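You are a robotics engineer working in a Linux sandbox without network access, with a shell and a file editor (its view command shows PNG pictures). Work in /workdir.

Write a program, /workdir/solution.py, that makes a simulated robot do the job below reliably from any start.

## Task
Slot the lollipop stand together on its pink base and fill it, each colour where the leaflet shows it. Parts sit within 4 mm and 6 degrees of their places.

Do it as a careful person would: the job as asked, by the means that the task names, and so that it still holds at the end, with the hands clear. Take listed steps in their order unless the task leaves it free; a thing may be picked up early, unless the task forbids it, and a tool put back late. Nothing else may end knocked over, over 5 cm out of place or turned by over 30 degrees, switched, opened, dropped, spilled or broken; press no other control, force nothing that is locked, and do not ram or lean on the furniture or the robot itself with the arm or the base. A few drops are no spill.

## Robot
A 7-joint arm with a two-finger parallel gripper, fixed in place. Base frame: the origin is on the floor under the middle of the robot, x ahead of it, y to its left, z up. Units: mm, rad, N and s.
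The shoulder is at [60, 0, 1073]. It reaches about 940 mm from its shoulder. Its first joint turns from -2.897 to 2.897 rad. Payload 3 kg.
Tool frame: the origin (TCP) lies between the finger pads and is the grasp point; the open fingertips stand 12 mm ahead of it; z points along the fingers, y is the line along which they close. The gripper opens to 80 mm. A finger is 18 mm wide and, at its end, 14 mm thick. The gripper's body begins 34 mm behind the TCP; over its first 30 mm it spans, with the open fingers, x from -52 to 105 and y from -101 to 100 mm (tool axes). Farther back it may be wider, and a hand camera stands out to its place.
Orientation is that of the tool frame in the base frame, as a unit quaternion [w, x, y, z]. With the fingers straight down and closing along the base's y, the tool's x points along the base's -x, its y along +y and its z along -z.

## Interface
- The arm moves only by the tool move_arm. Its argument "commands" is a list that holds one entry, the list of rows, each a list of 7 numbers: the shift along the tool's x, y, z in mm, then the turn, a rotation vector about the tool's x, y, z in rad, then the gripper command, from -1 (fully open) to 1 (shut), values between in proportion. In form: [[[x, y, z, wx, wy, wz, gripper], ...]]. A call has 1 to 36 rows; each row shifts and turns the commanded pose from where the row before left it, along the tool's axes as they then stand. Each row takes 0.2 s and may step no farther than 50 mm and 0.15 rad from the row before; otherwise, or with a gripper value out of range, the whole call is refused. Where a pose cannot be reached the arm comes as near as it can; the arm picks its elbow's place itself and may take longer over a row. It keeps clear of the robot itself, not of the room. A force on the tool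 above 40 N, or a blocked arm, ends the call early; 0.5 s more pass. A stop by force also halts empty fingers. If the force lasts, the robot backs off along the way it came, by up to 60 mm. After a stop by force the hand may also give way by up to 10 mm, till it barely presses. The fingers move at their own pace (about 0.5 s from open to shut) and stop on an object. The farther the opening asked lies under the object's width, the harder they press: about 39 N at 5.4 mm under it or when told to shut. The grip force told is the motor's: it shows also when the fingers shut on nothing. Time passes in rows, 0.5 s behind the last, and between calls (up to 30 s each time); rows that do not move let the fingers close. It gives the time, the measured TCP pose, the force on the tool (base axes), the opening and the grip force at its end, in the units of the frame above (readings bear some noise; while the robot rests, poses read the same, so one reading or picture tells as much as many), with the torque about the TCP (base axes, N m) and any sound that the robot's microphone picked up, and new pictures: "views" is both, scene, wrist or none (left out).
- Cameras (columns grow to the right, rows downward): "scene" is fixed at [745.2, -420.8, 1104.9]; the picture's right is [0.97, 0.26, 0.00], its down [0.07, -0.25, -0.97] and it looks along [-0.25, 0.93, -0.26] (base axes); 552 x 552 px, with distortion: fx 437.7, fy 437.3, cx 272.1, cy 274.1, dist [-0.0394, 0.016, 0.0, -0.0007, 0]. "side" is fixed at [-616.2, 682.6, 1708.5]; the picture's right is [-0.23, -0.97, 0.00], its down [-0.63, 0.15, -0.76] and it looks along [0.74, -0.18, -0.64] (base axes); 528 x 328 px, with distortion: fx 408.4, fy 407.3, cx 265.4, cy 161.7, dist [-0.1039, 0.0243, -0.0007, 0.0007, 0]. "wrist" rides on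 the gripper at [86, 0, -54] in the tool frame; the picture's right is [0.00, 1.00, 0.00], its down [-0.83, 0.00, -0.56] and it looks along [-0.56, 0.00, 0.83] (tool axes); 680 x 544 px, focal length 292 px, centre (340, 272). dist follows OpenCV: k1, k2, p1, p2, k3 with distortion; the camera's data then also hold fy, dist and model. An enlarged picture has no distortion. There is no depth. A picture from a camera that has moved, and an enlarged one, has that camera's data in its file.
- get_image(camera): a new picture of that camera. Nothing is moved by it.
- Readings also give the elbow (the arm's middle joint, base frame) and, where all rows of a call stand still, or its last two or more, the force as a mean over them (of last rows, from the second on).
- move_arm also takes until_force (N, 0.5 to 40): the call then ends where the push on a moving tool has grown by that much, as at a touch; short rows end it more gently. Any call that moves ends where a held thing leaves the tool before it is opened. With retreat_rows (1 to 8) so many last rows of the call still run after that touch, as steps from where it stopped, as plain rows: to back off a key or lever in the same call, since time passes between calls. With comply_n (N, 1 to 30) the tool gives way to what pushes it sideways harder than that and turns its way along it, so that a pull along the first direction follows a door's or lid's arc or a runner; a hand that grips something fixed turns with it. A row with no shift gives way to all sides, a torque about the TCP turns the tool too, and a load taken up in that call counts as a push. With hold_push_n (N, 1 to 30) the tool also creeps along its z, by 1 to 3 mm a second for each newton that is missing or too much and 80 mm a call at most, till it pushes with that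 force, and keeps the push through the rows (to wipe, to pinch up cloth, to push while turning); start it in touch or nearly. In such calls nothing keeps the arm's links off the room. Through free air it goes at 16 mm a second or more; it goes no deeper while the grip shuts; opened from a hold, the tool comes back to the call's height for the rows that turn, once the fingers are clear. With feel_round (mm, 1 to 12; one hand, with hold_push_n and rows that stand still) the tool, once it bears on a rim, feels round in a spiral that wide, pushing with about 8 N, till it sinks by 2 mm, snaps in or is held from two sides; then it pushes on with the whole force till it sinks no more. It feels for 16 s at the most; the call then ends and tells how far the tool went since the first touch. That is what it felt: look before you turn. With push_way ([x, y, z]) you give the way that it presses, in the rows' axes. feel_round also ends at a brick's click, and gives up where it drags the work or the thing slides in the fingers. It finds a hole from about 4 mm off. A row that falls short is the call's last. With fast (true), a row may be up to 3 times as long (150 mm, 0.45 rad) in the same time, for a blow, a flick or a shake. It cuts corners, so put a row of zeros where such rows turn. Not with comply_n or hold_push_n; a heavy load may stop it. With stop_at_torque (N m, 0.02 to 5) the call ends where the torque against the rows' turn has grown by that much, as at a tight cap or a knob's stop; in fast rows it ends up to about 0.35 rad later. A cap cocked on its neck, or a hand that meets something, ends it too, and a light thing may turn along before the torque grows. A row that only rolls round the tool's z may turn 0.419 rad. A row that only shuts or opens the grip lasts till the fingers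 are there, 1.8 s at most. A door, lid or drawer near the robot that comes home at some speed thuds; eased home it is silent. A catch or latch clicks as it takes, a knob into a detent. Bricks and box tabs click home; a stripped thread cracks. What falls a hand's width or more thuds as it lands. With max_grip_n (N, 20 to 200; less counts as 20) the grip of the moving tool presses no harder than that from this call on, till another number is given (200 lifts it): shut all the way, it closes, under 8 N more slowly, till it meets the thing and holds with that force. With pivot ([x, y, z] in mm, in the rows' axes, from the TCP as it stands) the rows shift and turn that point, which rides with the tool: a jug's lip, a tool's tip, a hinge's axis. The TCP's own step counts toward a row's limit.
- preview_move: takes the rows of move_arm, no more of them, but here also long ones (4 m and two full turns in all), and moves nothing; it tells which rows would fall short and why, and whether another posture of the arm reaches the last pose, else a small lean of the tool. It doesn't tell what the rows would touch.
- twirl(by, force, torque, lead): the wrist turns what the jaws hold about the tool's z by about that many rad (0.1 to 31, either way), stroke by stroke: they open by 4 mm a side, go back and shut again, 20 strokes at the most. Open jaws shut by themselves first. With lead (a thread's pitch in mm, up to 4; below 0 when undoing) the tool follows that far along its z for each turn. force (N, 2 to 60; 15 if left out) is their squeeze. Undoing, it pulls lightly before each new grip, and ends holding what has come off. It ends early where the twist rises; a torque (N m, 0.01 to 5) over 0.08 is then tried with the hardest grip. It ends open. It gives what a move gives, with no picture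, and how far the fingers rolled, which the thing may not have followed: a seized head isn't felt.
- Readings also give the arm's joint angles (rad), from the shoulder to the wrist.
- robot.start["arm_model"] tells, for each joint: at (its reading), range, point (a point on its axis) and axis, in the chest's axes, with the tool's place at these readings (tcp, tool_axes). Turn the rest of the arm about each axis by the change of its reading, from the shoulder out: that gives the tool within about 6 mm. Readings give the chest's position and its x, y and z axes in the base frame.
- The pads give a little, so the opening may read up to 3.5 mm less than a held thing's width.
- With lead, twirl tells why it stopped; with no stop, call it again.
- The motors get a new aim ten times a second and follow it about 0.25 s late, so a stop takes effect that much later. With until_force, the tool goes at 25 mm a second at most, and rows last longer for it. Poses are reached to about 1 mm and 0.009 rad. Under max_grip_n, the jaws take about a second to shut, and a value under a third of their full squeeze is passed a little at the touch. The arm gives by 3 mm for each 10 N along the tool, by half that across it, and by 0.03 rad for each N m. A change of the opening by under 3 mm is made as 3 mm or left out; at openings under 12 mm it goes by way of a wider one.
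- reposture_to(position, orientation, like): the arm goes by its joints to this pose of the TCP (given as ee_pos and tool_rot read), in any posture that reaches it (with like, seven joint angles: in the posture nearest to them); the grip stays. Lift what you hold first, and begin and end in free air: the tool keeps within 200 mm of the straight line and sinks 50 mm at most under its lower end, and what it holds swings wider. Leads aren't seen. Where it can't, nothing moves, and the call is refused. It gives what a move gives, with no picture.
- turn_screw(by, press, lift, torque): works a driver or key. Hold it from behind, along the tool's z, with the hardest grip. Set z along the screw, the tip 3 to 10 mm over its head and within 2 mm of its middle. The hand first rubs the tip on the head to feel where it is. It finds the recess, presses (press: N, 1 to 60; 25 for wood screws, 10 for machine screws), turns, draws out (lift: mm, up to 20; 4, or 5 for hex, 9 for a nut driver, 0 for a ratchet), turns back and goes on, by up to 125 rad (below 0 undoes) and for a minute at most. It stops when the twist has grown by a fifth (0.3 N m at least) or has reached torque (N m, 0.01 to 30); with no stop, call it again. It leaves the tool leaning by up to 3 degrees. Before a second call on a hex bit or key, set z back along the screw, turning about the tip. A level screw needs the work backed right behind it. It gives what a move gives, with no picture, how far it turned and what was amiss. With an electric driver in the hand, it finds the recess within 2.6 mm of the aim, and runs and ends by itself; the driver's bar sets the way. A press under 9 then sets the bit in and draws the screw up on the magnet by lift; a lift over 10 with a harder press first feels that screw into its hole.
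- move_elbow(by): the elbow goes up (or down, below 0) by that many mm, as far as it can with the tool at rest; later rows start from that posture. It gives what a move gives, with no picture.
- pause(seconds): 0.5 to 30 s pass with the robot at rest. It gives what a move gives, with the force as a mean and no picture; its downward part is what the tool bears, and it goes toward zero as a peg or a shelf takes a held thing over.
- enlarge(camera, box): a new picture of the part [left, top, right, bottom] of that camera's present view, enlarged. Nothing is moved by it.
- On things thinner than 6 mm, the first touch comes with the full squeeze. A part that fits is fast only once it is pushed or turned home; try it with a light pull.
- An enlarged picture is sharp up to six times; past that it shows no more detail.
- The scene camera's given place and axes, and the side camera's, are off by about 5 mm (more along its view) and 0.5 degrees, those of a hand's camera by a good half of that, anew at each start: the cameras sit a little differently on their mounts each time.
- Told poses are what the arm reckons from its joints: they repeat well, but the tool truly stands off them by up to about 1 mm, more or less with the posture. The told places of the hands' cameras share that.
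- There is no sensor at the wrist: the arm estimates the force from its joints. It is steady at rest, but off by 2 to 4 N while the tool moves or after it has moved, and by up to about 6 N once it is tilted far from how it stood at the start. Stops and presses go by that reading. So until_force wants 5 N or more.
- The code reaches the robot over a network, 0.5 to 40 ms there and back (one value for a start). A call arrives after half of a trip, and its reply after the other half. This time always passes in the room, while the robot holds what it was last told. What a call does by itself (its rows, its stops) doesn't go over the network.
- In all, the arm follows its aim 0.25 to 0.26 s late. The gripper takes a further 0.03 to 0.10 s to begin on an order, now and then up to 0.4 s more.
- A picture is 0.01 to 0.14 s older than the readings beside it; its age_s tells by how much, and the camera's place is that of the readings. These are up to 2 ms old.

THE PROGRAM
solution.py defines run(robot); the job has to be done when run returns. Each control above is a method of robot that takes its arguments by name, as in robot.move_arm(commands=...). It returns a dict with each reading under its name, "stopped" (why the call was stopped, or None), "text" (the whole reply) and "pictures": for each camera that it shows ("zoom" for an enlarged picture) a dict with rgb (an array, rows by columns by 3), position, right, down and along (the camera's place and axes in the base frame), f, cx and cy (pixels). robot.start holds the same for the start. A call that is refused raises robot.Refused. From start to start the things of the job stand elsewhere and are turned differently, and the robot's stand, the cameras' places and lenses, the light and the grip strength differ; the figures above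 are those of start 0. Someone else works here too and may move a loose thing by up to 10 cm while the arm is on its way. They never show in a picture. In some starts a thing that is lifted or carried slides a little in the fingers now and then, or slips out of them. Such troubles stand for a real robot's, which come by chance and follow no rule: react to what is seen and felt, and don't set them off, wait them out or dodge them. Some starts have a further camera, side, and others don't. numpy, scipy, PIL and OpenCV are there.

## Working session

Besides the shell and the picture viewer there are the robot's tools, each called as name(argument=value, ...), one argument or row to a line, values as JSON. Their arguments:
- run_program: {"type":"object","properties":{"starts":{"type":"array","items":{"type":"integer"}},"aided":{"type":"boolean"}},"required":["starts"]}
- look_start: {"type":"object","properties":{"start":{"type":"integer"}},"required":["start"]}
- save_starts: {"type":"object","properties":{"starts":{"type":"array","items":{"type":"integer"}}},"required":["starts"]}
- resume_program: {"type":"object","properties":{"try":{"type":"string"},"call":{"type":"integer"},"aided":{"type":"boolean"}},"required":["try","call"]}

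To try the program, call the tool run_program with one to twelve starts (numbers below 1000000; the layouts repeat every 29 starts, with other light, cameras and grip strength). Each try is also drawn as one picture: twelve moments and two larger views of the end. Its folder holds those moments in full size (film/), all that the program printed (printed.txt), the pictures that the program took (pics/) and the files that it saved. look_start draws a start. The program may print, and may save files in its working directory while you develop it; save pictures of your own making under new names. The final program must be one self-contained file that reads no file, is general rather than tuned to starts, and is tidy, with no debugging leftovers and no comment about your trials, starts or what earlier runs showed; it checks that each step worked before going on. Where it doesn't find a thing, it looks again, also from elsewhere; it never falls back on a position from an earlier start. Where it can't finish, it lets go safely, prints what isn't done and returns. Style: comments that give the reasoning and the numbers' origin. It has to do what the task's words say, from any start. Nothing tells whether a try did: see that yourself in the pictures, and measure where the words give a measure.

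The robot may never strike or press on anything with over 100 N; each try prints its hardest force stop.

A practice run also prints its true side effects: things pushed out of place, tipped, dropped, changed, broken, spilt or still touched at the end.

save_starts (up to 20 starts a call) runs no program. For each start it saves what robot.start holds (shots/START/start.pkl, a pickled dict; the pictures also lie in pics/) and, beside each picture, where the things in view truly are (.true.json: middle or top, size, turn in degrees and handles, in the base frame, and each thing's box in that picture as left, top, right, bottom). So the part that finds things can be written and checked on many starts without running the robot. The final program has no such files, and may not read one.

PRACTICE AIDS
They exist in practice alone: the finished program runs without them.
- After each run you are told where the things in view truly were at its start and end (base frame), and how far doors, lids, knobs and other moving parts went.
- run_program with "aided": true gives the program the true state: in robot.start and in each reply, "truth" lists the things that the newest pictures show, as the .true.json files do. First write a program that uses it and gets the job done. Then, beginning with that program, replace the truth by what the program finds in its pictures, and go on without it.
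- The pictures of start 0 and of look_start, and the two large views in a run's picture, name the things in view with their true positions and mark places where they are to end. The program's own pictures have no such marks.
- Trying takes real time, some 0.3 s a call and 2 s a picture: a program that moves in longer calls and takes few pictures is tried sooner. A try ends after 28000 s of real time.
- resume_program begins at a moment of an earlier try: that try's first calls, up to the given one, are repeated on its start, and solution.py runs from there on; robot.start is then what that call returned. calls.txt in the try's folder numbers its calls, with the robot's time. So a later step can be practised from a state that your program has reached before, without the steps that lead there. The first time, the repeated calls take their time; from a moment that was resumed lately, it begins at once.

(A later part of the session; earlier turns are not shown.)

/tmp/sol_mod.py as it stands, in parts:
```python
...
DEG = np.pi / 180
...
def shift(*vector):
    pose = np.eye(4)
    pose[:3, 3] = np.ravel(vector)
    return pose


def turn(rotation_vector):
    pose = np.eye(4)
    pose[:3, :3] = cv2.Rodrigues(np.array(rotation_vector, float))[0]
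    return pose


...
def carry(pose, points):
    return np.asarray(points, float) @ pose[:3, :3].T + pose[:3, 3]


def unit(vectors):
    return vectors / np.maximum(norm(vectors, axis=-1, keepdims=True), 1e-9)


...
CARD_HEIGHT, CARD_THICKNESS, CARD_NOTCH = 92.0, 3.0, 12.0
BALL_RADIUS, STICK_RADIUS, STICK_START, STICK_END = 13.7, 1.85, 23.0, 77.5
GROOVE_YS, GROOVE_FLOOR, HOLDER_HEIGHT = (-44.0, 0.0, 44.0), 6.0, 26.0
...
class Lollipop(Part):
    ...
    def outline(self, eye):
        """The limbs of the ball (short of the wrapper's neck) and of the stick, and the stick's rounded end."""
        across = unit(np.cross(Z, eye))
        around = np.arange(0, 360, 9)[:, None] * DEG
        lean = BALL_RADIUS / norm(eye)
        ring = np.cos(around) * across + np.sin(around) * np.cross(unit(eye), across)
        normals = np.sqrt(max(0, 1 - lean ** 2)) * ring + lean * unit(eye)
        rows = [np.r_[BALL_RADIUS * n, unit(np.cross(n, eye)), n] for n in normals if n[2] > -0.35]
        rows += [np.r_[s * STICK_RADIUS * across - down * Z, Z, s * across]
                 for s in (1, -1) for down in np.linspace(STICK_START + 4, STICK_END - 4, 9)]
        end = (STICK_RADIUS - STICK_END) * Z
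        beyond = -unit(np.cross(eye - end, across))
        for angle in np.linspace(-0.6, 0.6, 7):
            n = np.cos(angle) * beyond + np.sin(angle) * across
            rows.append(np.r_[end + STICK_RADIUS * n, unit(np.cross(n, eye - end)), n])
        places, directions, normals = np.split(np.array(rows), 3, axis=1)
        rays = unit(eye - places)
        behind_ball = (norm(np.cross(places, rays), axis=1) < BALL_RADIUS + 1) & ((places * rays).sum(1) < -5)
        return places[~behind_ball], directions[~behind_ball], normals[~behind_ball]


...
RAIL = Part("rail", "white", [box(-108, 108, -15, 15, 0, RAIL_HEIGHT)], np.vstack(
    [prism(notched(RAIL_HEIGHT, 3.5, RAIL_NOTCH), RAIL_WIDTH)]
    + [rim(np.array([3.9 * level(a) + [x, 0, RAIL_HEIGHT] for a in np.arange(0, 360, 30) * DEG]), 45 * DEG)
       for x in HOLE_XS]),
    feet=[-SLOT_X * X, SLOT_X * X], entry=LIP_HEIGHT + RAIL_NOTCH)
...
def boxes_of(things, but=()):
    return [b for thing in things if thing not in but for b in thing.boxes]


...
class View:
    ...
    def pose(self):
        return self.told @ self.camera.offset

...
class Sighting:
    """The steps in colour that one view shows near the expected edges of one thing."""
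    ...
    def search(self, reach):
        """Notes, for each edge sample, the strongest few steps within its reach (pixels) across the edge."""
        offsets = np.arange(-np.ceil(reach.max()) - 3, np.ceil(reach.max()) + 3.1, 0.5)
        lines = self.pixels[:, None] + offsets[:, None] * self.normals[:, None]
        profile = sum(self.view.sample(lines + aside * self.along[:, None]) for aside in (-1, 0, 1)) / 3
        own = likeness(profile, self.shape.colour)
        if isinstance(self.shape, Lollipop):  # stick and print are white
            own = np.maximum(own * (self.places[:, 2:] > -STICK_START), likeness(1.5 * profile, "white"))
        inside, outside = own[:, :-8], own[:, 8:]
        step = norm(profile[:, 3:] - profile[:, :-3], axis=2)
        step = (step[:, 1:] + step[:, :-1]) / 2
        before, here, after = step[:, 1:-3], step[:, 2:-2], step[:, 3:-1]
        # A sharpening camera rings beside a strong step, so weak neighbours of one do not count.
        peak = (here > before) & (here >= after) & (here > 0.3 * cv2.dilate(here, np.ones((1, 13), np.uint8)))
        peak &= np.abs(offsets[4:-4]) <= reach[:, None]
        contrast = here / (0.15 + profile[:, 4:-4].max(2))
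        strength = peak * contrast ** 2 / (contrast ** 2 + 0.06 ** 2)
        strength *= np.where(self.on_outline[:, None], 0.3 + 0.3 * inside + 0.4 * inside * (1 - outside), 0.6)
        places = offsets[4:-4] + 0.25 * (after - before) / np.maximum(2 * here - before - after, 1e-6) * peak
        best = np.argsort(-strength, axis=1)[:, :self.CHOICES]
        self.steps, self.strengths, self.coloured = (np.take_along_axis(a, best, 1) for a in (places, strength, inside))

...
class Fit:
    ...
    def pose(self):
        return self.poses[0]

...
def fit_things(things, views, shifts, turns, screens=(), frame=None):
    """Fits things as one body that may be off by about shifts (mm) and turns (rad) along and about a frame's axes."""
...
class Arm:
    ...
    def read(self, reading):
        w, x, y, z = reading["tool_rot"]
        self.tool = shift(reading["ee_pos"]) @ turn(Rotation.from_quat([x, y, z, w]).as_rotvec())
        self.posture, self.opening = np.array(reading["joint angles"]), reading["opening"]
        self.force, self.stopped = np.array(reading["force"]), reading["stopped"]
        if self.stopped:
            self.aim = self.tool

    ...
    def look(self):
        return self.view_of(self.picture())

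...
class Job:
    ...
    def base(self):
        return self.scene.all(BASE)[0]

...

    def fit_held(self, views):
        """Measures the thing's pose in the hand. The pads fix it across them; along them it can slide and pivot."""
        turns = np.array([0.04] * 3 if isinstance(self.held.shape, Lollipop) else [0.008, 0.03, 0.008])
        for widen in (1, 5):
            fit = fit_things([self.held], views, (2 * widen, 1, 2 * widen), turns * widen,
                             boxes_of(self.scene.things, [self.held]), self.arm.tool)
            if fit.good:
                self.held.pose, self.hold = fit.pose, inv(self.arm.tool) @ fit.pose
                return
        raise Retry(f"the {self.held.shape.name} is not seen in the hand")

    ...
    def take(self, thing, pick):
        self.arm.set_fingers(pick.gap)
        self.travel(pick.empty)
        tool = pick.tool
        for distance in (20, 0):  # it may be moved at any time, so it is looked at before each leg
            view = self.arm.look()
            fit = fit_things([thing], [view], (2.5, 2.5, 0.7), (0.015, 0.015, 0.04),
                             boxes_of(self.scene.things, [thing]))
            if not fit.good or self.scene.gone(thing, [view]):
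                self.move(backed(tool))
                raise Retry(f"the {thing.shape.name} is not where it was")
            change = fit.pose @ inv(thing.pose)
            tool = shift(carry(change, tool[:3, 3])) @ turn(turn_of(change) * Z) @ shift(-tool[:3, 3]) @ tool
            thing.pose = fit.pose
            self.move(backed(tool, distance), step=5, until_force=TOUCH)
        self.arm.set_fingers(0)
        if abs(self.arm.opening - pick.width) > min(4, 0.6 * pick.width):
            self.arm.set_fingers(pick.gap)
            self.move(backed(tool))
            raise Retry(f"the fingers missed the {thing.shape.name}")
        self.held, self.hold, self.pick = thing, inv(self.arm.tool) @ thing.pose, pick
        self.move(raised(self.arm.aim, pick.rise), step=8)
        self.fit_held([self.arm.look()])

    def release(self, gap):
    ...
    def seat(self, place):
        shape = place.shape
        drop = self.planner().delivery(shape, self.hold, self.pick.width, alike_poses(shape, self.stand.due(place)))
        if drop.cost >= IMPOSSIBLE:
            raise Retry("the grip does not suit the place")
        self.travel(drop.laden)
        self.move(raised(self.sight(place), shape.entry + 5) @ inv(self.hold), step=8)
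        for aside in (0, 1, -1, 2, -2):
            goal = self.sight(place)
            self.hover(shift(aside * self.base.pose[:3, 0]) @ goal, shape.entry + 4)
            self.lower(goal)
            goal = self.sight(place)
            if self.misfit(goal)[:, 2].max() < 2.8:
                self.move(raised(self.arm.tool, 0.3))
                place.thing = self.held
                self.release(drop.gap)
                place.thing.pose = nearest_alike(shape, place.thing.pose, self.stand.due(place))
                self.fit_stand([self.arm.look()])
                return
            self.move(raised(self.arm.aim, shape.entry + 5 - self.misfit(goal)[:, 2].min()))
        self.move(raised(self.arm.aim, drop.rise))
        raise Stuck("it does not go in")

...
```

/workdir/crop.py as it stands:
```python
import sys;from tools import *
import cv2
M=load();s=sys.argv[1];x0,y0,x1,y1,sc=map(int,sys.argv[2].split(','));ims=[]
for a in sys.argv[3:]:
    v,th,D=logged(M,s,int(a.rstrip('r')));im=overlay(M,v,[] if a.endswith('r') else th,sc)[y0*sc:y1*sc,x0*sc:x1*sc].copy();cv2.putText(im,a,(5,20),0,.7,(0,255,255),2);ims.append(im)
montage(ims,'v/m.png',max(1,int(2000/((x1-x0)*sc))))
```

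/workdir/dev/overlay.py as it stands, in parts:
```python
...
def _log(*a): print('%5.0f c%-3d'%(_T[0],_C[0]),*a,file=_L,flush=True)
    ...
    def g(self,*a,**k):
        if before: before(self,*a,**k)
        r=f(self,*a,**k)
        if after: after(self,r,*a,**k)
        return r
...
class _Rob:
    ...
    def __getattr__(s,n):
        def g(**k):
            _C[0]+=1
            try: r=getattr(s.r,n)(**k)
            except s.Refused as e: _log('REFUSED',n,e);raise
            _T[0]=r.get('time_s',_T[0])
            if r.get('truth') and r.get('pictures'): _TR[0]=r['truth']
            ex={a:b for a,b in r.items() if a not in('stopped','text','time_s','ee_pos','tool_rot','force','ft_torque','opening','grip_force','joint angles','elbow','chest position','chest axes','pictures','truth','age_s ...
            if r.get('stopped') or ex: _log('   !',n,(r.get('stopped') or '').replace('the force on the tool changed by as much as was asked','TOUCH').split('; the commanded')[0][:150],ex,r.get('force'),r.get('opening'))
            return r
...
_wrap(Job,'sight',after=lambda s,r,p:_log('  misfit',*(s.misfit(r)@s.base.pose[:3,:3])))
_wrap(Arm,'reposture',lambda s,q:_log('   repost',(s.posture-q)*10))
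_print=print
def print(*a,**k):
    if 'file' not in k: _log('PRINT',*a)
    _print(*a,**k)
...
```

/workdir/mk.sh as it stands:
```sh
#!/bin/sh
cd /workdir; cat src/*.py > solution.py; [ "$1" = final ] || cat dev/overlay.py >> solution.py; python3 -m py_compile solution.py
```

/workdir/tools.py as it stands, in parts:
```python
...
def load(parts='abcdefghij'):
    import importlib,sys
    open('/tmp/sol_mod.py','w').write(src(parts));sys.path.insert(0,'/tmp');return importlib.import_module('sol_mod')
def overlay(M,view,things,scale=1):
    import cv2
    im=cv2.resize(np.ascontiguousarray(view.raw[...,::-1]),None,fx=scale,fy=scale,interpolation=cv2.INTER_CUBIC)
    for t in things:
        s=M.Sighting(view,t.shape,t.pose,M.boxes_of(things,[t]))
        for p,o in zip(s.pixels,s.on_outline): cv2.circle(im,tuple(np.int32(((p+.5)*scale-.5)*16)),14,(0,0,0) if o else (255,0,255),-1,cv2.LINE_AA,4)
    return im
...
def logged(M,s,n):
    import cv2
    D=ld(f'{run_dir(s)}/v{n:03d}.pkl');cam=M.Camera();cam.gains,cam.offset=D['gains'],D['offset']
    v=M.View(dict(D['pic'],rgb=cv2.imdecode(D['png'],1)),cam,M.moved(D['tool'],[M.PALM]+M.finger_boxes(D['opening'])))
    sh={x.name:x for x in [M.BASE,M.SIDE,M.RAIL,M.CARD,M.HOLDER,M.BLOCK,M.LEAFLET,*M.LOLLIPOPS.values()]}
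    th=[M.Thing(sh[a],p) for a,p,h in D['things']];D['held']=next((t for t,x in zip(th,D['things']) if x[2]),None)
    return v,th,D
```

View /workdir/v/m.png

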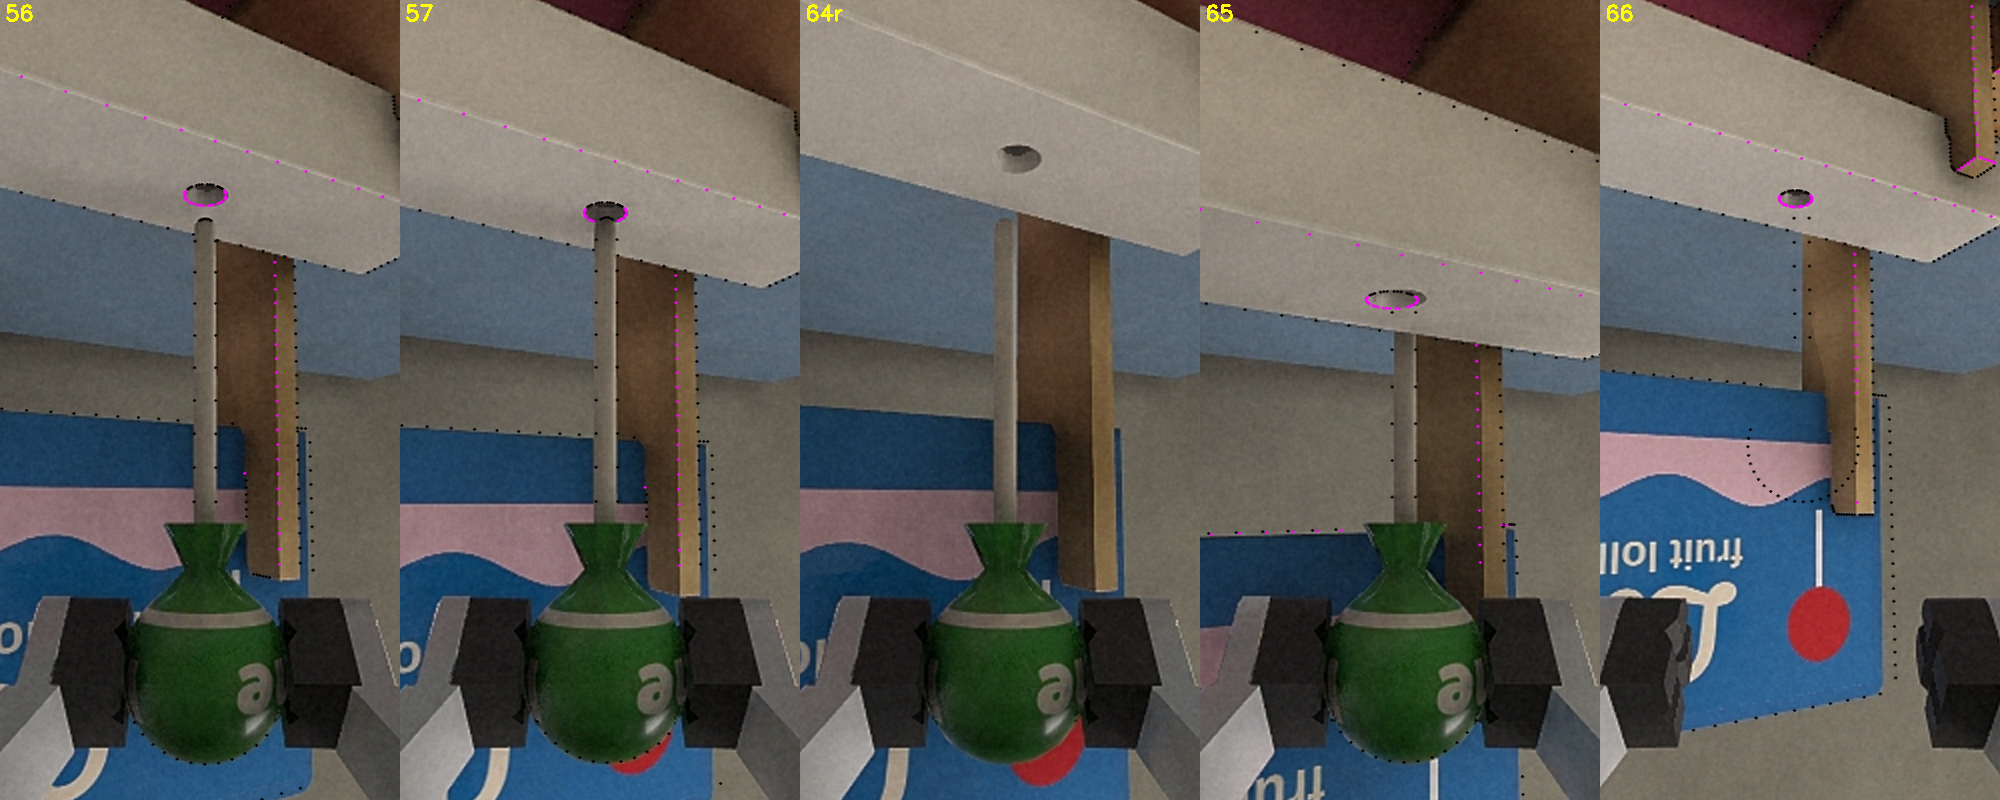

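```bash
cd /workdir && cat > /tmp/a.py <<'E'
import sys;sys.path.insert(0,'/workdir')
from tools import *
M=load()
from sol_mod import *
np.set_printoptions(precision=2,suppress=True,linewidth=200)
R='018_start18'
for ns,col in ((range(54,66),'green'),(range(69,81),'red')):
    C=[]
    for n in ns:
        v,th,D=logged(M,R,n);T=inv(D['tool'])
        t=min((t for t in D['truth'] if col in t['name']),key=lambda t:norm(t['centre']-D['tool'][:3,3]))
        ax=(turn(t['yaw']*DEG*Z)@turn(t['tilt']*DEG*X))[:3,2]
        s=-(T[:3,:3]@ax);up=-(T[:3,:3]@Z)
        C.append(carry(T,t['centre']));print(n,C[-1],t['tilt'],t['yaw'],'slant %.1f'%(np.arctan2(s[0],s[2])/DEG),'down slant %.1f %.1f'%(np.arctan2(up[0],up[2])/DEG,up[1]/DEG),'est',carry(T@D['held'].pose,[[0,0,0],-STICK_END*Z]).ravel())
    print(np.mean(C,0),'cam',carry(T,v.pose[:3,3]))
for L in (77.5,78,78.5,79,79.5):
    M.STICK_END=L
    for R,n in (('013_start18',54),('018_start18',54),('018_start18',55),('018_start18',69),('018_start18',70)):
        v,th,D=logged(M,R,n);T=inv(D['tool']);h=D['held']
        f=fit_things([h],[v],(1,1,1),0.04,boxes_of(th,[h]),D['tool']);s=-(T@f.pose)[:3,2]
        print(L,n,carry(T@f.pose,[[0,0,0],-L*Z]).ravel(),'slant %.1f'%(np.arctan2(s[0],s[2])/DEG),'tilt %.1f'%(np.arccos(f.pose[2,2])/DEG))
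E
python3 /tmp/a.py
```

```text
54 [23.76  0.11 25.43] 81 -33.0 slant 45.1 down slant -35.8 0.0 est [ 0.07  0.45  4.62 57.43  0.34 56.74]
55 [23.31  0.28 25.72] 3 134.0 slant 51.4 down slant 48.6 0.1 est [-0.16 -0.17  3.82 57.83 -0.31 55.22]
56 [23.64  0.66 25.5 ] 3 134.0 slant 51.4 down slant 48.5 -0.0 est [-1.21  0.38  3.96 56.89  0.3  55.25]
57 [23.58 -0.02 26.02] 3 134.0 slant 51.4 down slant 48.5 -0.0 est [-1.49  0.47  4.23 57.1   0.26 54.96]
58 [23.64  0.22 26.25] 3 133.0 slant 51.4 down slant 48.5 -0.1 est [-0.23  0.17  3.61 60.54 -0.06 51.7 ]
59 [23.71 -0.4  25.87] 3 134.0 slant 51.4 down slant 48.5 -0.1 est [-0.97  0.71  4.25 59.66  0.38 52.51]
60 [23.58 -0.25 26.01] 3 134.0 slant 51.4 down slant 48.5 -0.0 est [ 0.44  0.47  3.17 62.6   0.16 49.46]
61 [23.73  0.19 25.85] 3 133.0 slant 51.4 down slant 48.5 -0.1 est [ 1.15  0.3   3.01 64.53 -0.06 47.61]
62 [23.91 -0.1  25.65] 3 134.0 slant 51.4 down slant 48.5 -0.0 est [-0.19  0.44  3.65 62.58 -0.01 49.09]
63 [24.06 -0.09 25.48] 3 133.0 slant 51.4 down slant 48.5 -0.0 est [ 1.63  0.46  2.91 65.96  0.11 46.13]
64 [23.95 -0.   25.45] 3 134.0 slant 51.4 down slant 48.5 -0.0 est [ 1.44  0.08  2.96 67.17  0.16 44.03]
65 [24.1   0.15 25.44] 3 133.0 slant 51.5 down slant 48.6 0.0 est [ 1.1   0.05  3.18 67.11 -0.19 43.8 ]
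[23.75  0.06 25.72] cam [ 85.76  -0.58 -52.66]
69 [25.64  0.19 25.89] 81 140.0 slant 45.0 down slant -36.0 0.0 est [ 0.85  0.9   5.05 58.42  1.01 56.93]
70 [24.75 -0.19 26.7 ] 2 96.0 slant 49.0 down slant 47.1 0.5 est [ 1.23  0.62  4.05 58.22  1.11 56.57]
71 [24.84  0.72 25.89] 2 96.0 slant 49.7 down slant 47.8 0.3 est [ 0.7   0.18  4.74 58.23  0.44 56.67]
72 [25.62  0.49 26.24] 2 96.0 slant 49.8 down slant 47.9 0.3 est [-0.05  0.37  4.61 58.1   0.7  55.83]
73 [24.95 -0.29 26.09] 2 96.0 slant 49.8 down slant 47.9 0.3 est [ 0.9   0.29  4.43 60.28  0.57 54.23]
74 [24.97 -0.06 26.81] 2 96.0 slant 49.8 down slant 47.9 0.3 est [ 0.18  0.35  4.56 59.78  0.51 54.09]
75 [25.11  0.25 26.95] 2 96.0 slant 49.8 down slant 47.9 0.3 est [ 0.67  0.32  4.62 61.42  0.48 52.75]
76 [25.09  0.55 26.66] 2 96.0 slant 49.8 down slant 47.9 0.3 est [ 0.52  0.18  4.46 61.79  0.42 51.93]
77 [24.62  0.36 26.14] 2 96.0 slant 49.8 down slant 47.9 0.3 est [ 0.02  0.29  4.9  60.98  0.51 52.76]
78 [25.09  0.27 26.52] 2 96.0 slant 49.8 down slant 47.9 0.3 est [ 1.58 -0.04  4.3  64.57  0.22 49.45]
79 [25.19 -0.1  26.41] 2 96.0 slant 49.8 down slant 47.9 0.3 est [ 2.4   0.2   3.8  66.62  0.3  47.18]
80 [25.19 -0.13 26.71] 2 96.0 slant 49.9 down slant 47.9 0.4 est [ 1.86  0.3   4.01 66.33  0.43 47.02]
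[25.09  0.17 26.42] cam [ 85.91  -0.81 -52.54]
77.5 54 [-0.72 -0.07  3.74 58.47  0.34 53.76] slant 49.8 tilt 85.7
77.5 54 [-0.21 -0.17  3.84 57.84 -0.3  55.19] slant 48.5 tilt 84.4
77.5 55 [-0.72  0.37  3.73 56.75  0.3  55.73] slant 47.9 tilt 0.7
77.5 69 [ 0.86  0.62  4.23 58.31  1.11 56.26] slant 47.8 tilt 83.8
77.5 70 [ 1.05  0.17  4.57 58.14  0.44 56.99] slant 47.4 tilt 0.5
78 54 [-0.88 -0.07  3.81 58.22  0.35 54.71] slant 49.3 tilt 85.2
78 54 [-0.35 -0.17  3.9  57.59 -0.3  56.12] slant 48.0 tilt 83.8
78 55 [-0.84  0.37  3.79 56.5   0.31 56.67] slant 47.3 tilt 1.2
78 69 [ 0.72  0.62  4.3  58.08  1.12 57.16] slant 47.3 tilt 83.3
78 70 [ 0.95  0.18  4.62 57.9   0.45 57.92] slant 46.9 tilt 0.4
78.5 54 [-1.03 -0.07  3.88 57.96  0.36 55.66] slant 48.7 tilt 84.7
78.5 54 [-0.48 -0.17  3.96 57.35 -0.3  57.05] slant 47.4 tilt 83.3
78.5 55 [-0.64  0.39  3.7  57.9   0.26 56.01] slant 48.2 tilt 0.4
78.5 69 [ 0.58  0.62  4.37 57.85  1.13 58.06] slant 46.8 tilt 82.8
78.5 70 [ 0.82  0.18  4.68 57.67  0.44 58.81] slant 46.4 tilt 0.8
79 54 [-1.17 -0.07  3.94 57.71  0.37 56.6 ] slant 48.2 tilt 84.1
79 54 [-0.61 -0.17  4.02 57.1  -0.3  57.97] slant 46.9 tilt 82.8
79 55 [-0.53  0.38  3.65 58.75  0.26 55.87] slant 48.6 tilt 0.2
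79 69 [ 0.46  0.62  4.43 57.62  1.14 58.95] slant 46.4 tilt 82.3
79 70 [ 0.74  0.18  4.72 57.43  0.48 59.74] slant 45.9 tilt 1.3
79.5 54 [-1.31 -0.06  4.   57.46  0.38 57.54] slant 47.7 tilt 83.6
79.5 54 [-0.72 -0.17  4.07 56.85 -0.29 58.89] slant 46.4 tilt 82.3
79.5 55 [-0.6   0.38  3.68 58.77  0.27 56.56] slant 48.3 tilt 0.3
79.5 69 [ 0.33  0.62  4.48 57.4   1.16 59.84] slant 45.9 tilt 81.8
79.5 70 [ 0.63  0.18  4.76 57.21  0.47 60.62] slant 45.4 tilt 1.7
```

```bash
cd /workdir && cat > /tmp/a.py <<'E'
import sys;sys.path.insert(0,'/workdir')
from tools import *
M=load()
from sol_mod import *
np.set_printoptions(precision=2,suppress=True,linewidth=200)
for B,L in ((13.7,79.5),(13.5,78.5),(13.5,79),(13.3,77.5),(13.1,76.5)):
    M.STICK_END=L;M.BALL_RADIUS=B
    for R,n in (('013_start18',54),('018_start18',54),('018_start18',69),('018_start18',70)):
        v,th,D=logged(M,R,n);T=inv(D['tool']);h=D['held']
        for k in range(3): f=fit_things([h],[v],(3,1,3),0.04,boxes_of(th,[h]),D['tool']);h.pose=f.pose
        s=-(T@f.pose)[:3,2]
        S=Sighting(v,h.shape,f.pose,boxes_of(th,[h]));S.search(np.full(len(S.places),2.5));mm=S.steps[:,0]*carry(inv(v.pose),carry(f.pose,S.places))[:,2]/v.focal;z=S.places[:,2]
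        print(B,L,n,carry(T@f.pose,[[0,0,0],-31.5*Z,-L*Z]).ravel(),'slant %.1f'%(np.arctan2(s[0],s[2])/DEG),'stick',mm[(z<-20)&(z>1-L)].reshape(2,-1).mean(0)[::2])
E
python3 /tmp/a.py; python3 crop.py 18 290,140,390,450,4 54r 59r 61r 63r 69r
```

```text
13.7 79.5 54 [-1.63 -0.06  4.14 21.82  0.11 25.17 57.55  0.38 57.22] slant 48.1 stick [-0.17  0.08  0.03  0.01 -0.03]
13.7 79.5 54 [-1.24 -0.16  4.3  21.83 -0.21 25.75 56.98 -0.29 58.43] slant 47.1 stick [-0.11 -0.04 -0.04  0.   -0.07]
13.7 79.5 69 [ 1.6   0.61  3.88 23.61  0.83 26.42 57.14  1.17 60.76] slant 44.3 stick [ 0.01 -0.02 -0.05 -0.01 -0.01]
13.7 79.5 70 [-0.83  0.19  5.45 22.29  0.3  26.85 57.52  0.48 59.45] slant 47.2 stick [0.32 0.18 0.19 0.23 0.12]
13.5 78.5 54 [-0.47 -0.07  3.37 22.96  0.11 24.43 57.91  0.36 55.85] slant 48.0 stick [-0.19  0.07  0.   -0.01 -0.05]
13.5 78.5 54 [-0.04 -0.17  3.5  22.98 -0.22 25.   57.33 -0.3  57.08] slant 47.0 stick [-0.13 -0.06 -0.06 -0.02 -0.09]
13.5 78.5 69 [ 2.57  0.6   3.17 24.62  0.82 25.66 57.52  1.15 59.22] slant 44.4 stick [-0.01 -0.04 -0.07 -0.04 -0.04]
13.5 78.5 70 [ 0.26  0.18  4.69 23.38  0.29 26.08 57.89  0.46 57.99] slant 47.2 stick [0.16 0.15 0.16 0.21 0.1 ]
13.5 79 54 [-0.67 -0.06  3.46 22.59  0.11 24.7  57.67  0.37 56.72] slant 47.6 stick [-0.19  0.08  0.01  0.   -0.03]
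13.5 79 54 [-0.19 -0.17  3.56 22.65 -0.22 25.26 57.09 -0.29 57.97] slant 46.5 stick [-0.12 -0.06 -0.05 -0.01 -0.07]
13.5 79 69 [ 2.27  0.6   3.31 24.23  0.82 25.89 57.34  1.16 59.94] slant 44.2 stick [-0.   -0.04 -0.06 -0.03 -0.03]
13.5 79 70 [ 0.14  0.18  4.74 23.07  0.3  26.34 57.65  0.47 58.91] slant 46.7 stick [0.17 0.16 0.17 0.22 0.11]
13.3 77.5 54 [ 0.72 -0.06  2.58 24.11  0.1  23.69 58.25  0.35 54.51] slant 47.9 stick [-0.24  0.05 -0.03 -0.03 -0.08]
13.3 77.5 54 [ 1.19 -0.18  2.68 24.15 -0.23 24.25 57.67 -0.3  55.74] slant 46.8 stick [-0.15 -0.08 -0.08 -0.04 -0.11]
13.3 77.5 69 [ 3.73  0.59  2.36 25.73  0.81 24.9  57.87  1.12 57.81] slant 44.3 stick [-0.03 -0.07 -0.09 -0.06 -0.06]
13.3 77.5 70 [ 1.38  0.16  3.91 24.49  0.27 25.31 58.24  0.44 56.57] slant 47.2 stick [0.16 0.12 0.13 0.18 0.08]
13.1 76.5 54 [ 1.9  -0.07  1.79 25.25  0.09 22.94 58.61  0.33 53.14] slant 47.8 stick [-0.27  0.03 -0.06 -0.04 -0.1 ]
13.1 76.5 54 [ 2.39 -0.19  1.88 25.3  -0.24 23.5  58.02 -0.3  54.39] slant 46.7 stick [-0.15 -0.1  -0.11 -0.07 -0.13]
13.1 76.5 69 [ 5.62  0.56  1.21 27.22  0.79 24.14 58.07  1.12 56.89] slant 43.3 stick [-0.07 -0.12 -0.12 -0.08 -0.08]
13.1 76.5 70 [ 2.55  0.15  3.11 25.62  0.26 24.55 58.58  0.41 55.19] slant 47.1 stick [0.17 0.1  0.11 0.15 0.05]
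```

View /workdir/v/m.png

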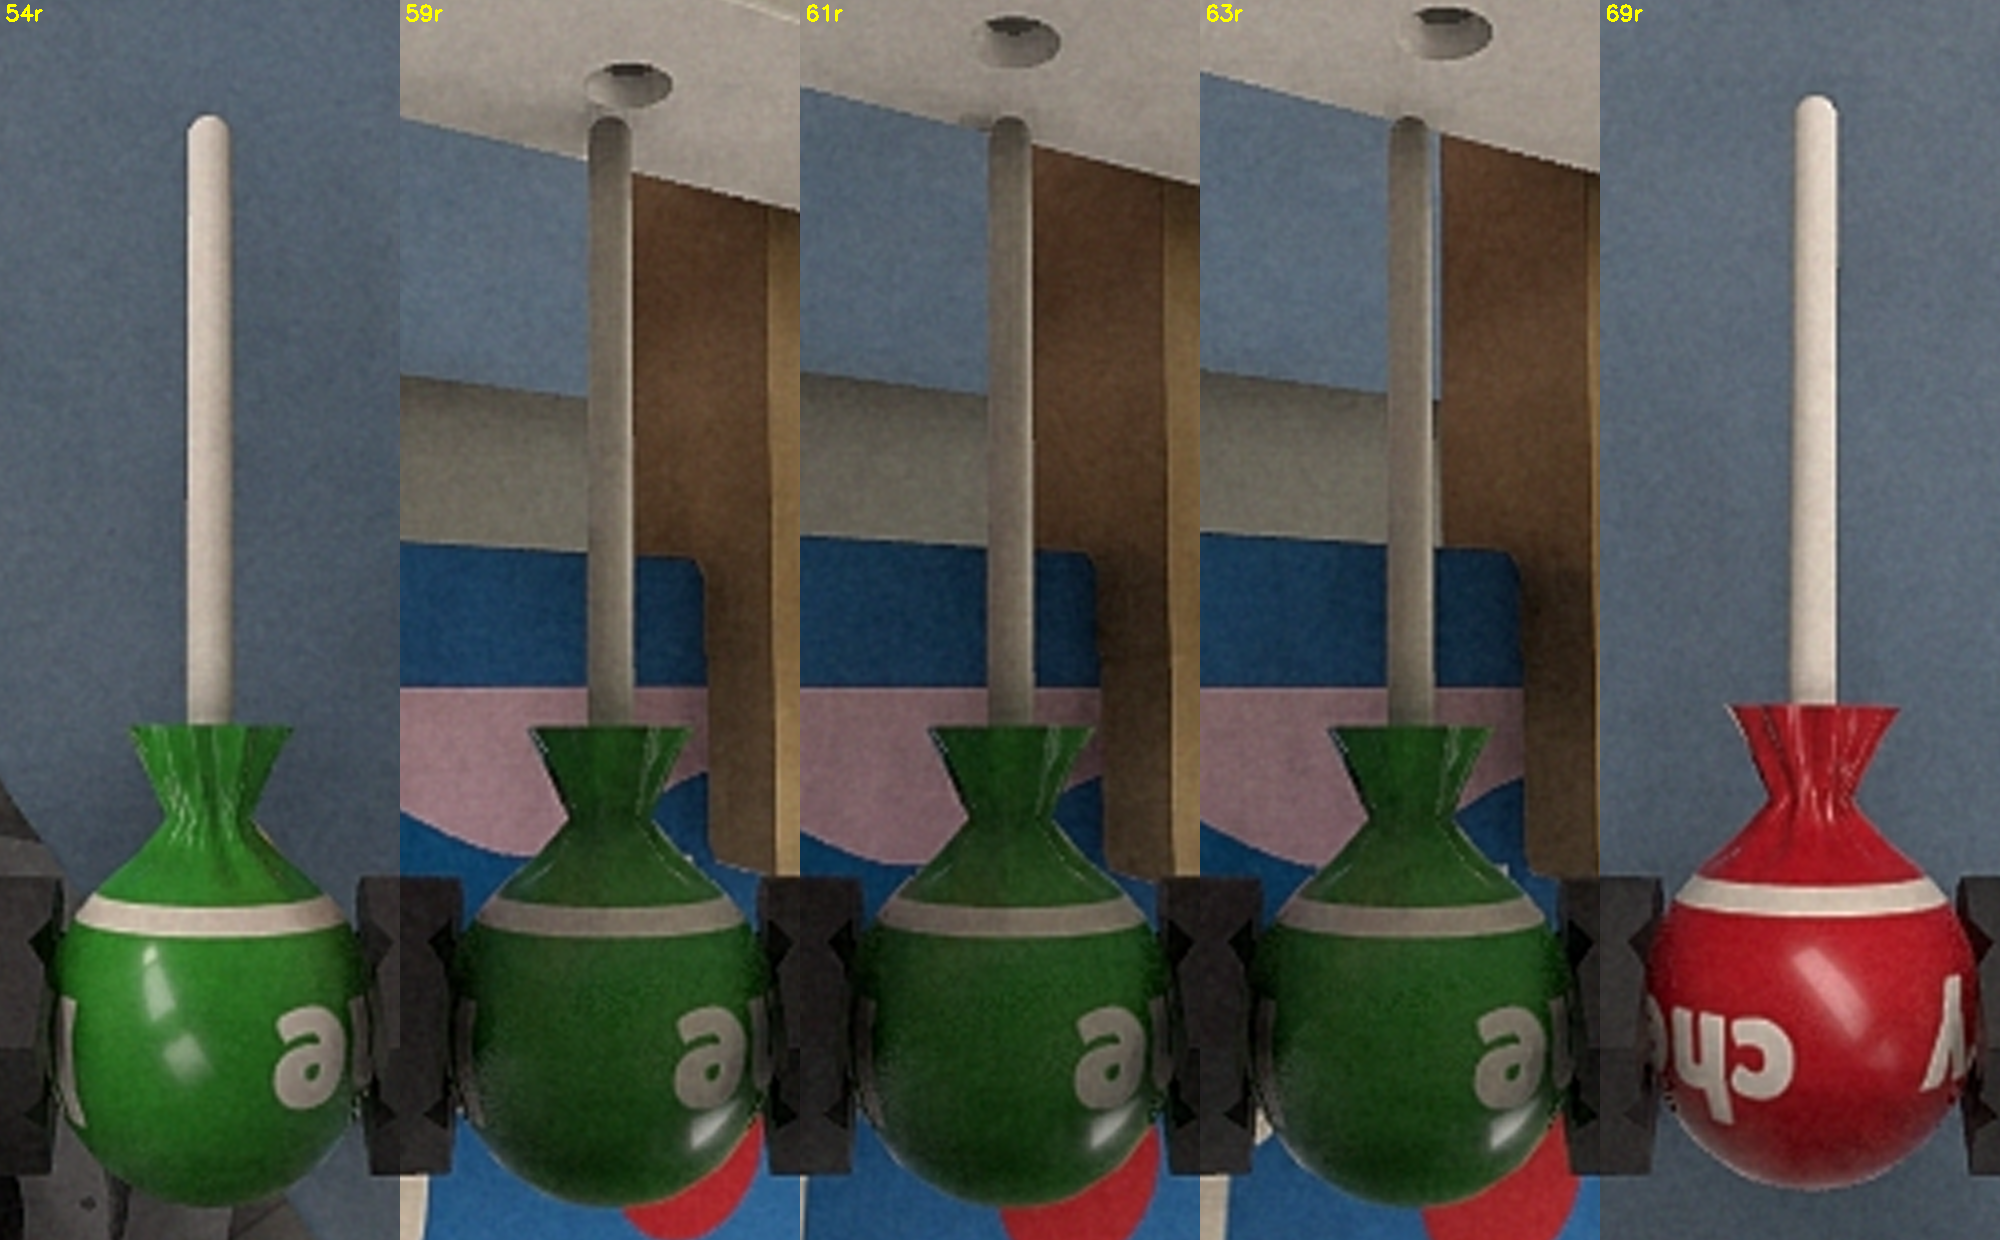

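```bash
cd /workdir && python3 - <<'E'
p='src/c_shapes.py';s=open(p).read()
s=s.replace('''        """The limbs of the ball (short of the wrapper's neck) and of the stick, and the stick's rounded end."""
''','''        """The limbs of the ball (short of the wrapper's neck) and of the stick, the frill's rim and the stick's end."""
''')
s=s.replace('''        end = (STICK_RADIUS - STICK_END) * Z
''','''        height = unit(eye + STICK_START * Z)[2]
        if abs(height) < 0.35:  # the crimped rim makes a clean line only when it is seen nearly edge on
            for angle in np.array([-55, -45, -35, -25, 25, 35, 45, 55]) * DEG:
                spoke = np.cos(angle) * np.copysign(1, height) * np.cross(across, Z) + np.sin(angle) * across
                rows.append(np.r_[FRILL_RADIUS * spoke - STICK_START * Z, np.cross(Z, spoke), -Z])
        end = (STICK_RADIUS - STICK_END) * Z
''')
s=s.replace("BALL_RADIUS, STICK_RADIUS, STICK_START, STICK_END = 13.7, 1.85, 23.0, 77.5","BALL_RADIUS, FRILL_RADIUS, STICK_RADIUS, STICK_START, STICK_END = 13.6, 6.2, 1.9, 23.0, 77.5")
open(p,'w').write(s)
p='src/d_vision.py';s=open(p).read()
s=s.replace("self.places[:, 2:] > -STICK_START)","self.places[:, 2:] > -STICK_START - 1)")
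open(p,'w').write(s)
E
cat > /tmp/a.py <<'E'
import sys;sys.path.insert(0,'/workdir')
from tools import *
M=load()
from sol_mod import *
np.set_printoptions(precision=2,suppress=True,linewidth=200)
R='018_start18'
def edge_row(v,x0,x1,y0,y1):
    p=v.rgb[y0:y1,x0:x1].mean(1);g=norm(np.diff(p,axis=0),axis=1);k=g.argmax();return y0+k+.5+.5*(g[k+1]-g[k-1])/(2*g[k]-g[k-1]-g[k+1])
for n in (57,59,61,63,72,74,76,78):
    v,th,D=logged(M,R,n);T=inv(D['tool']);h=D['held']
    rail=max((t for t in th if t.shape is RAIL),key=lambda t:t.pose[2,3])
    f=fit_things([rail],[v],(1,1,1),0.002,boxes_of(th,[rail]));top=f.pose[2,3]+22
    yt=edge_row(v,342,344,160,173) if n<66 else edge_row(v,342,345,160,168);yf=edge_row(v,339,346,310,328);yb=edge_row(v,340,346,432,447)
    rays=[unit(v.pose[:3,:3]@np.r_[(np.array([342.5,y])-v.centre)/v.focal,1]) for y in (yt,yf,yb)]
    eye=v.pose[:3,3];st=D['tool'][:3,:3]@[np.sin(45.2*DEG),0,np.cos(45.2*DEG)]
    perp=unit(Z-rays[0]*(rays[0]@Z))
    for top in (top,852.):
        t=(top+1.9-eye[2]-1.9*perp[2])/rays[0][2];tip=eye+t*rays[0]+1.9*perp+1.9*st
        sol=lambda r,off=0:np.linalg.lstsq(np.c_[r,st],tip-eye-off*unit(st-r*(r@st)),rcond=None)[0][1]
        print(n,'%.1f %.1f %.1f top %.2f'%(yt,yf,yb,top),'tip',carry(T,tip),'D %.2f L %.2f'%(sol(rays[1]),sol(rays[2],13.6)),'ball',carry(T,tip-sol(rays[2],13.6)*st),f.pose[:3,3])
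E
python3 /tmp/a.py
```

```text
57 160.8 321.0 441.4 top 851.42 tip [59.87  0.1  53.79] D 55.24 L 75.81 ball [6.08 0.1  0.37] [568.12 358.78 829.42]
57 160.8 321.0 441.4 top 852.00 tip [60.16  0.09 52.58] D 54.61 L 74.79 ball [ 7.09  0.09 -0.11] [568.12 358.78 829.42]
59 168.6 321.1 441.3 top 851.46 tip [56.03  0.39 58.07] D 55.56 L 78.25 ball [0.51 0.39 2.93] [568.02 358.99 829.46]
59 168.6 321.1 441.3 top 852.00 tip [56.34  0.38 56.9 ] D 54.97 L 77.27 ball [1.51 0.38 2.45] [568.02 358.99 829.46]
61 168.7 321.0 440.9 top 851.36 tip [55.95  0.28 58.31] D 55.55 L 78.20 ball [0.46 0.28 3.21] [568.11 358.99 829.36]
61 168.7 321.0 440.9 top 852.00 tip [56.32  0.27 56.92] D 54.86 L 77.04 ball [1.65 0.27 2.64] [568.11 358.99 829.36]
63 168.6 321.0 441.2 top 851.38 tip [55.94  0.11 58.28] D 55.48 L 78.17 ball [0.47 0.11 3.2 ] [568.08 358.82 829.38]
63 168.6 321.0 441.2 top 852.00 tip [56.29  0.1  56.95] D 54.81 L 77.05 ball [1.62 0.1  2.66] [568.08 358.82 829.38]
72 164.5 316.1 436.4 top 851.65 tip [65.84 -0.   25.53] D 38.67 L 50.40 ball [30.08 -0.   -9.98] [569.08 359.36 829.65]
72 164.5 316.1 436.4 top 852.00 tip [66.02 -0.01 24.82] D 38.31 L 49.80 ball [ 30.68  -0.01 -10.28] [569.08 359.36 829.65]
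74 163.6 315.9 436.4 top 851.65 tip [57.56  0.23 58.38] D 55.10 L 77.72 ball [2.42 0.23 3.61] [568.77 359.49 829.65]
74 163.6 315.9 436.4 top 852.00 tip [57.74  0.23 57.65] D 54.74 L 77.11 ball [3.03 0.23 3.31] [568.77 359.49 829.65]
76 163.9 316.0 436.5 top 851.62 tip [57.55  0.22 58.44] D 55.15 L 77.80 ball [2.35 0.22 3.61] [568.83 359.4  829.62]
76 163.9 316.0 436.5 top 852.00 tip [57.75  0.21 57.64] D 54.75 L 77.14 ball [3.01 0.21 3.29] [568.83 359.4  829.62]
78 163.8 316.1 436.4 top 851.40 tip [57.68  0.1  58.47] D 55.22 L 77.87 ball [2.43 0.1  3.6 ] [568.85 359.08 829.4 ]
78 163.8 316.1 436.4 top 852.00 tip [57.99  0.09 57.23] D 54.60 L 76.83 ball [3.48 0.09 3.09] [568.85 359.08 829.4 ]
```

```bash
cd /workdir && sed -i 's/13.6, 6.2, 1.9, 23.0, 77.5/13.6, 6.2, 1.9, 22.3, 77.5/' src/c_shapes.py && cat > /tmp/a.py <<'E'
import sys;sys.path.insert(0,'/workdir')
from tools import *
M=load()
from sol_mod import *
np.set_printoptions(precision=2,suppress=True,linewidth=200)
R='018_start18'
for ns in (range(54,66),range(69,81)):
    hold=None
    for n in ns:
        v,th,D=logged(M,R,n);T=inv(D['tool']);h=D['held']
        if hold is not None: h.pose=D['tool']@hold
        f=fit_things([h],[v],(2,1,2),0.04,boxes_of(th,[h]),D['tool']);hold=T@f.pose;s=-hold[:3,2]
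        print(n,'%.2f'%f.support,f.samples,carry(T@f.pose,[[0,0,0],-STICK_END*Z]).ravel(),'slant %.1f'%(np.arctan2(s[0],s[2])/DEG))
E
python3 /tmp/a.py
```

```text
54 1.00 46 [ 1.91 -0.18  2.77 57.33 -0.3  56.95] slant 45.6
55 1.00 45 [ 1.19  0.35  2.74 56.3   0.31 57.23] slant 45.3
56 1.00 45 [ 1.29  0.47  2.85 56.4   0.26 57.33] slant 45.3
57 1.00 46 [ 0.64  0.15  3.08 60.3  -0.05 52.54] slant 50.3
58 0.85 45 [ 0.74  0.69  3.35 59.21  0.38 54.22] slant 49.0
59 0.50 45 [ 0.45  0.48  3.03 61.45  0.15 50.84] slant 51.9
60 0.77 45 [ 0.15  0.35  3.34 61.61 -0.06 50.55] slant 52.5
61 0.78 45 [ 0.19  0.43  3.34 62.47  0.   49.47] slant 53.5
62 0.62 45 [ 0.13  0.51  3.48 62.48  0.11 49.52] slant 53.6
63 0.20 46 [ 0.13  0.24  3.48 61.64 -0.14 50.62] slant 52.5
64 1.00 46 [ 1.13  0.11  3.07 56.43 -0.14 57.37] slant 45.5
65 0.85 32 [ 1.28  0.4   3.   57.14 -0.02 56.73] slant 46.1
69 1.00 45 [ 2.38  0.61  3.39 57.99  1.12 57.37] slant 45.9
70 1.00 46 [ 2.82  0.15  3.63 57.76  0.45 58.29] slant 45.1
71 0.91 45 [ 2.57  0.4   3.25 57.52  0.7  57.9 ] slant 45.2
72 0.70 35 [ 2.89  0.24  3.37 58.1   0.62 57.76] slant 45.4
73 0.86 45 [ 2.58  0.36  3.31 57.62  0.54 57.87] slant 45.2
74 0.70 46 [ 2.41  0.27  3.68 60.97  0.51 54.45] slant 49.1
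75 0.86 46 [ 2.43  0.16  3.44 61.3   0.45 53.85] slant 49.4
76 1.00 46 [ 2.62  0.26  3.58 60.33  0.52 55.3 ] slant 48.1
77 0.69 46 [ 2.16 -0.04  3.89 64.41  0.23 50.05] slant 53.4
78 0.61 46 [ 2.3   0.18  3.72 62.71  0.38 52.28] slant 51.2
79 0.04 46 [ 2.2   0.29  3.73 62.92  0.48 51.88] slant 51.6
80 0.61 46 [ 2.21  0.16  4.01 65.77  0.4  48.35] slant 55.1
```

```bash
cd /workdir && python3 - <<'E'
p='src/i_job.py';s=open(p).read()
s=s.replace("for widen in (1, 5):","for widen in (0.15, 1, 5)[just_taken:]:")
s=s.replace("def fit_held(self, views):","def fit_held(self, views, just_taken=False):")
s=s.replace("        self.fit_held([self.arm.look()])\n","        self.fit_held([self.arm.look()], just_taken=True)\n")
s=s.replace("shift(aside * self.base.pose[:3, 0]) @ goal","shift(aside * np.cross(Z, self.arm.tool[:3, 1])) @ goal")
open(p,'w').write(s)
p='dev/overlay.py';s=open(p).read()
s=s.replace("and a!='taken'}","and a!='taken' and not a.startswith('stopped')}")
s=s.replace("lambda s,q:_log('   repost',(s.posture-q)*10)","lambda s,q:np.abs(s.posture-q).max()>.7 and _log('   repost',(s.posture-q)*10,q*10)")
open(p,'w').write(s)
E
./mk.sh; cat > /tmp/a.py <<'E'
import sys;sys.path.insert(0,'/workdir')
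from tools import *
M=load()
from sol_mod import *
np.set_printoptions(precision=2,suppress=True,linewidth=200)
R='018_start18'
for ns in (range(54,66),range(69,81)):
    hold=None
    for n in ns:
        v,th,D=logged(M,R,n);T=inv(D['tool']);h=D['held'];w=1
        if hold is not None: h.pose=D['tool']@hold;w=.15
        f=fit_things([h],[v],(2*w,1,2*w),0.04*w,boxes_of(th,[h]),D['tool']);hold=T@f.pose;s=-hold[:3,2]
        print(n,'%.2f'%f.support,'%.1f'%(np.arctan2(s[0],s[2])/DEG),end=' | ')
E
python3 /tmp/a.py; sed -n 170,177p runs/018_start18/calls.txt
```

```text
54 1.00 45.6 | 55 1.00 45.3 | 56 1.00 45.3 | 57 0.78 45.4 | 58 0.93 45.3 | 59 1.00 45.4 | 60 1.00 45.3 | 61 1.00 45.4 | 62 0.91 45.6 | 63 0.88 45.4 | 64 1.00 45.5 | 65 0.91 45.5 | 69 1.00 45.9 | 70 1.00 45.4 | 71 0.91 45.3 | 72 0.93 45.2 | 73 0.87 45.2 | 74 1.00 45.3 | 75 0.95 45.3 | 76 1.00 45.3 | 77 0.95 45.3 | 78 1.00 45.3 | 79 1.00 45.6 | 80 0.96 45.5 | 170 242.3 s get_image
171 244.0 s move_arm
172 246.4 s move_arm
173 248.9 s move_arm
174 251.7 s move_arm
175 255.4 s move_arm
176 258.9 s reposture_to
177 261.5 s move_arm
```

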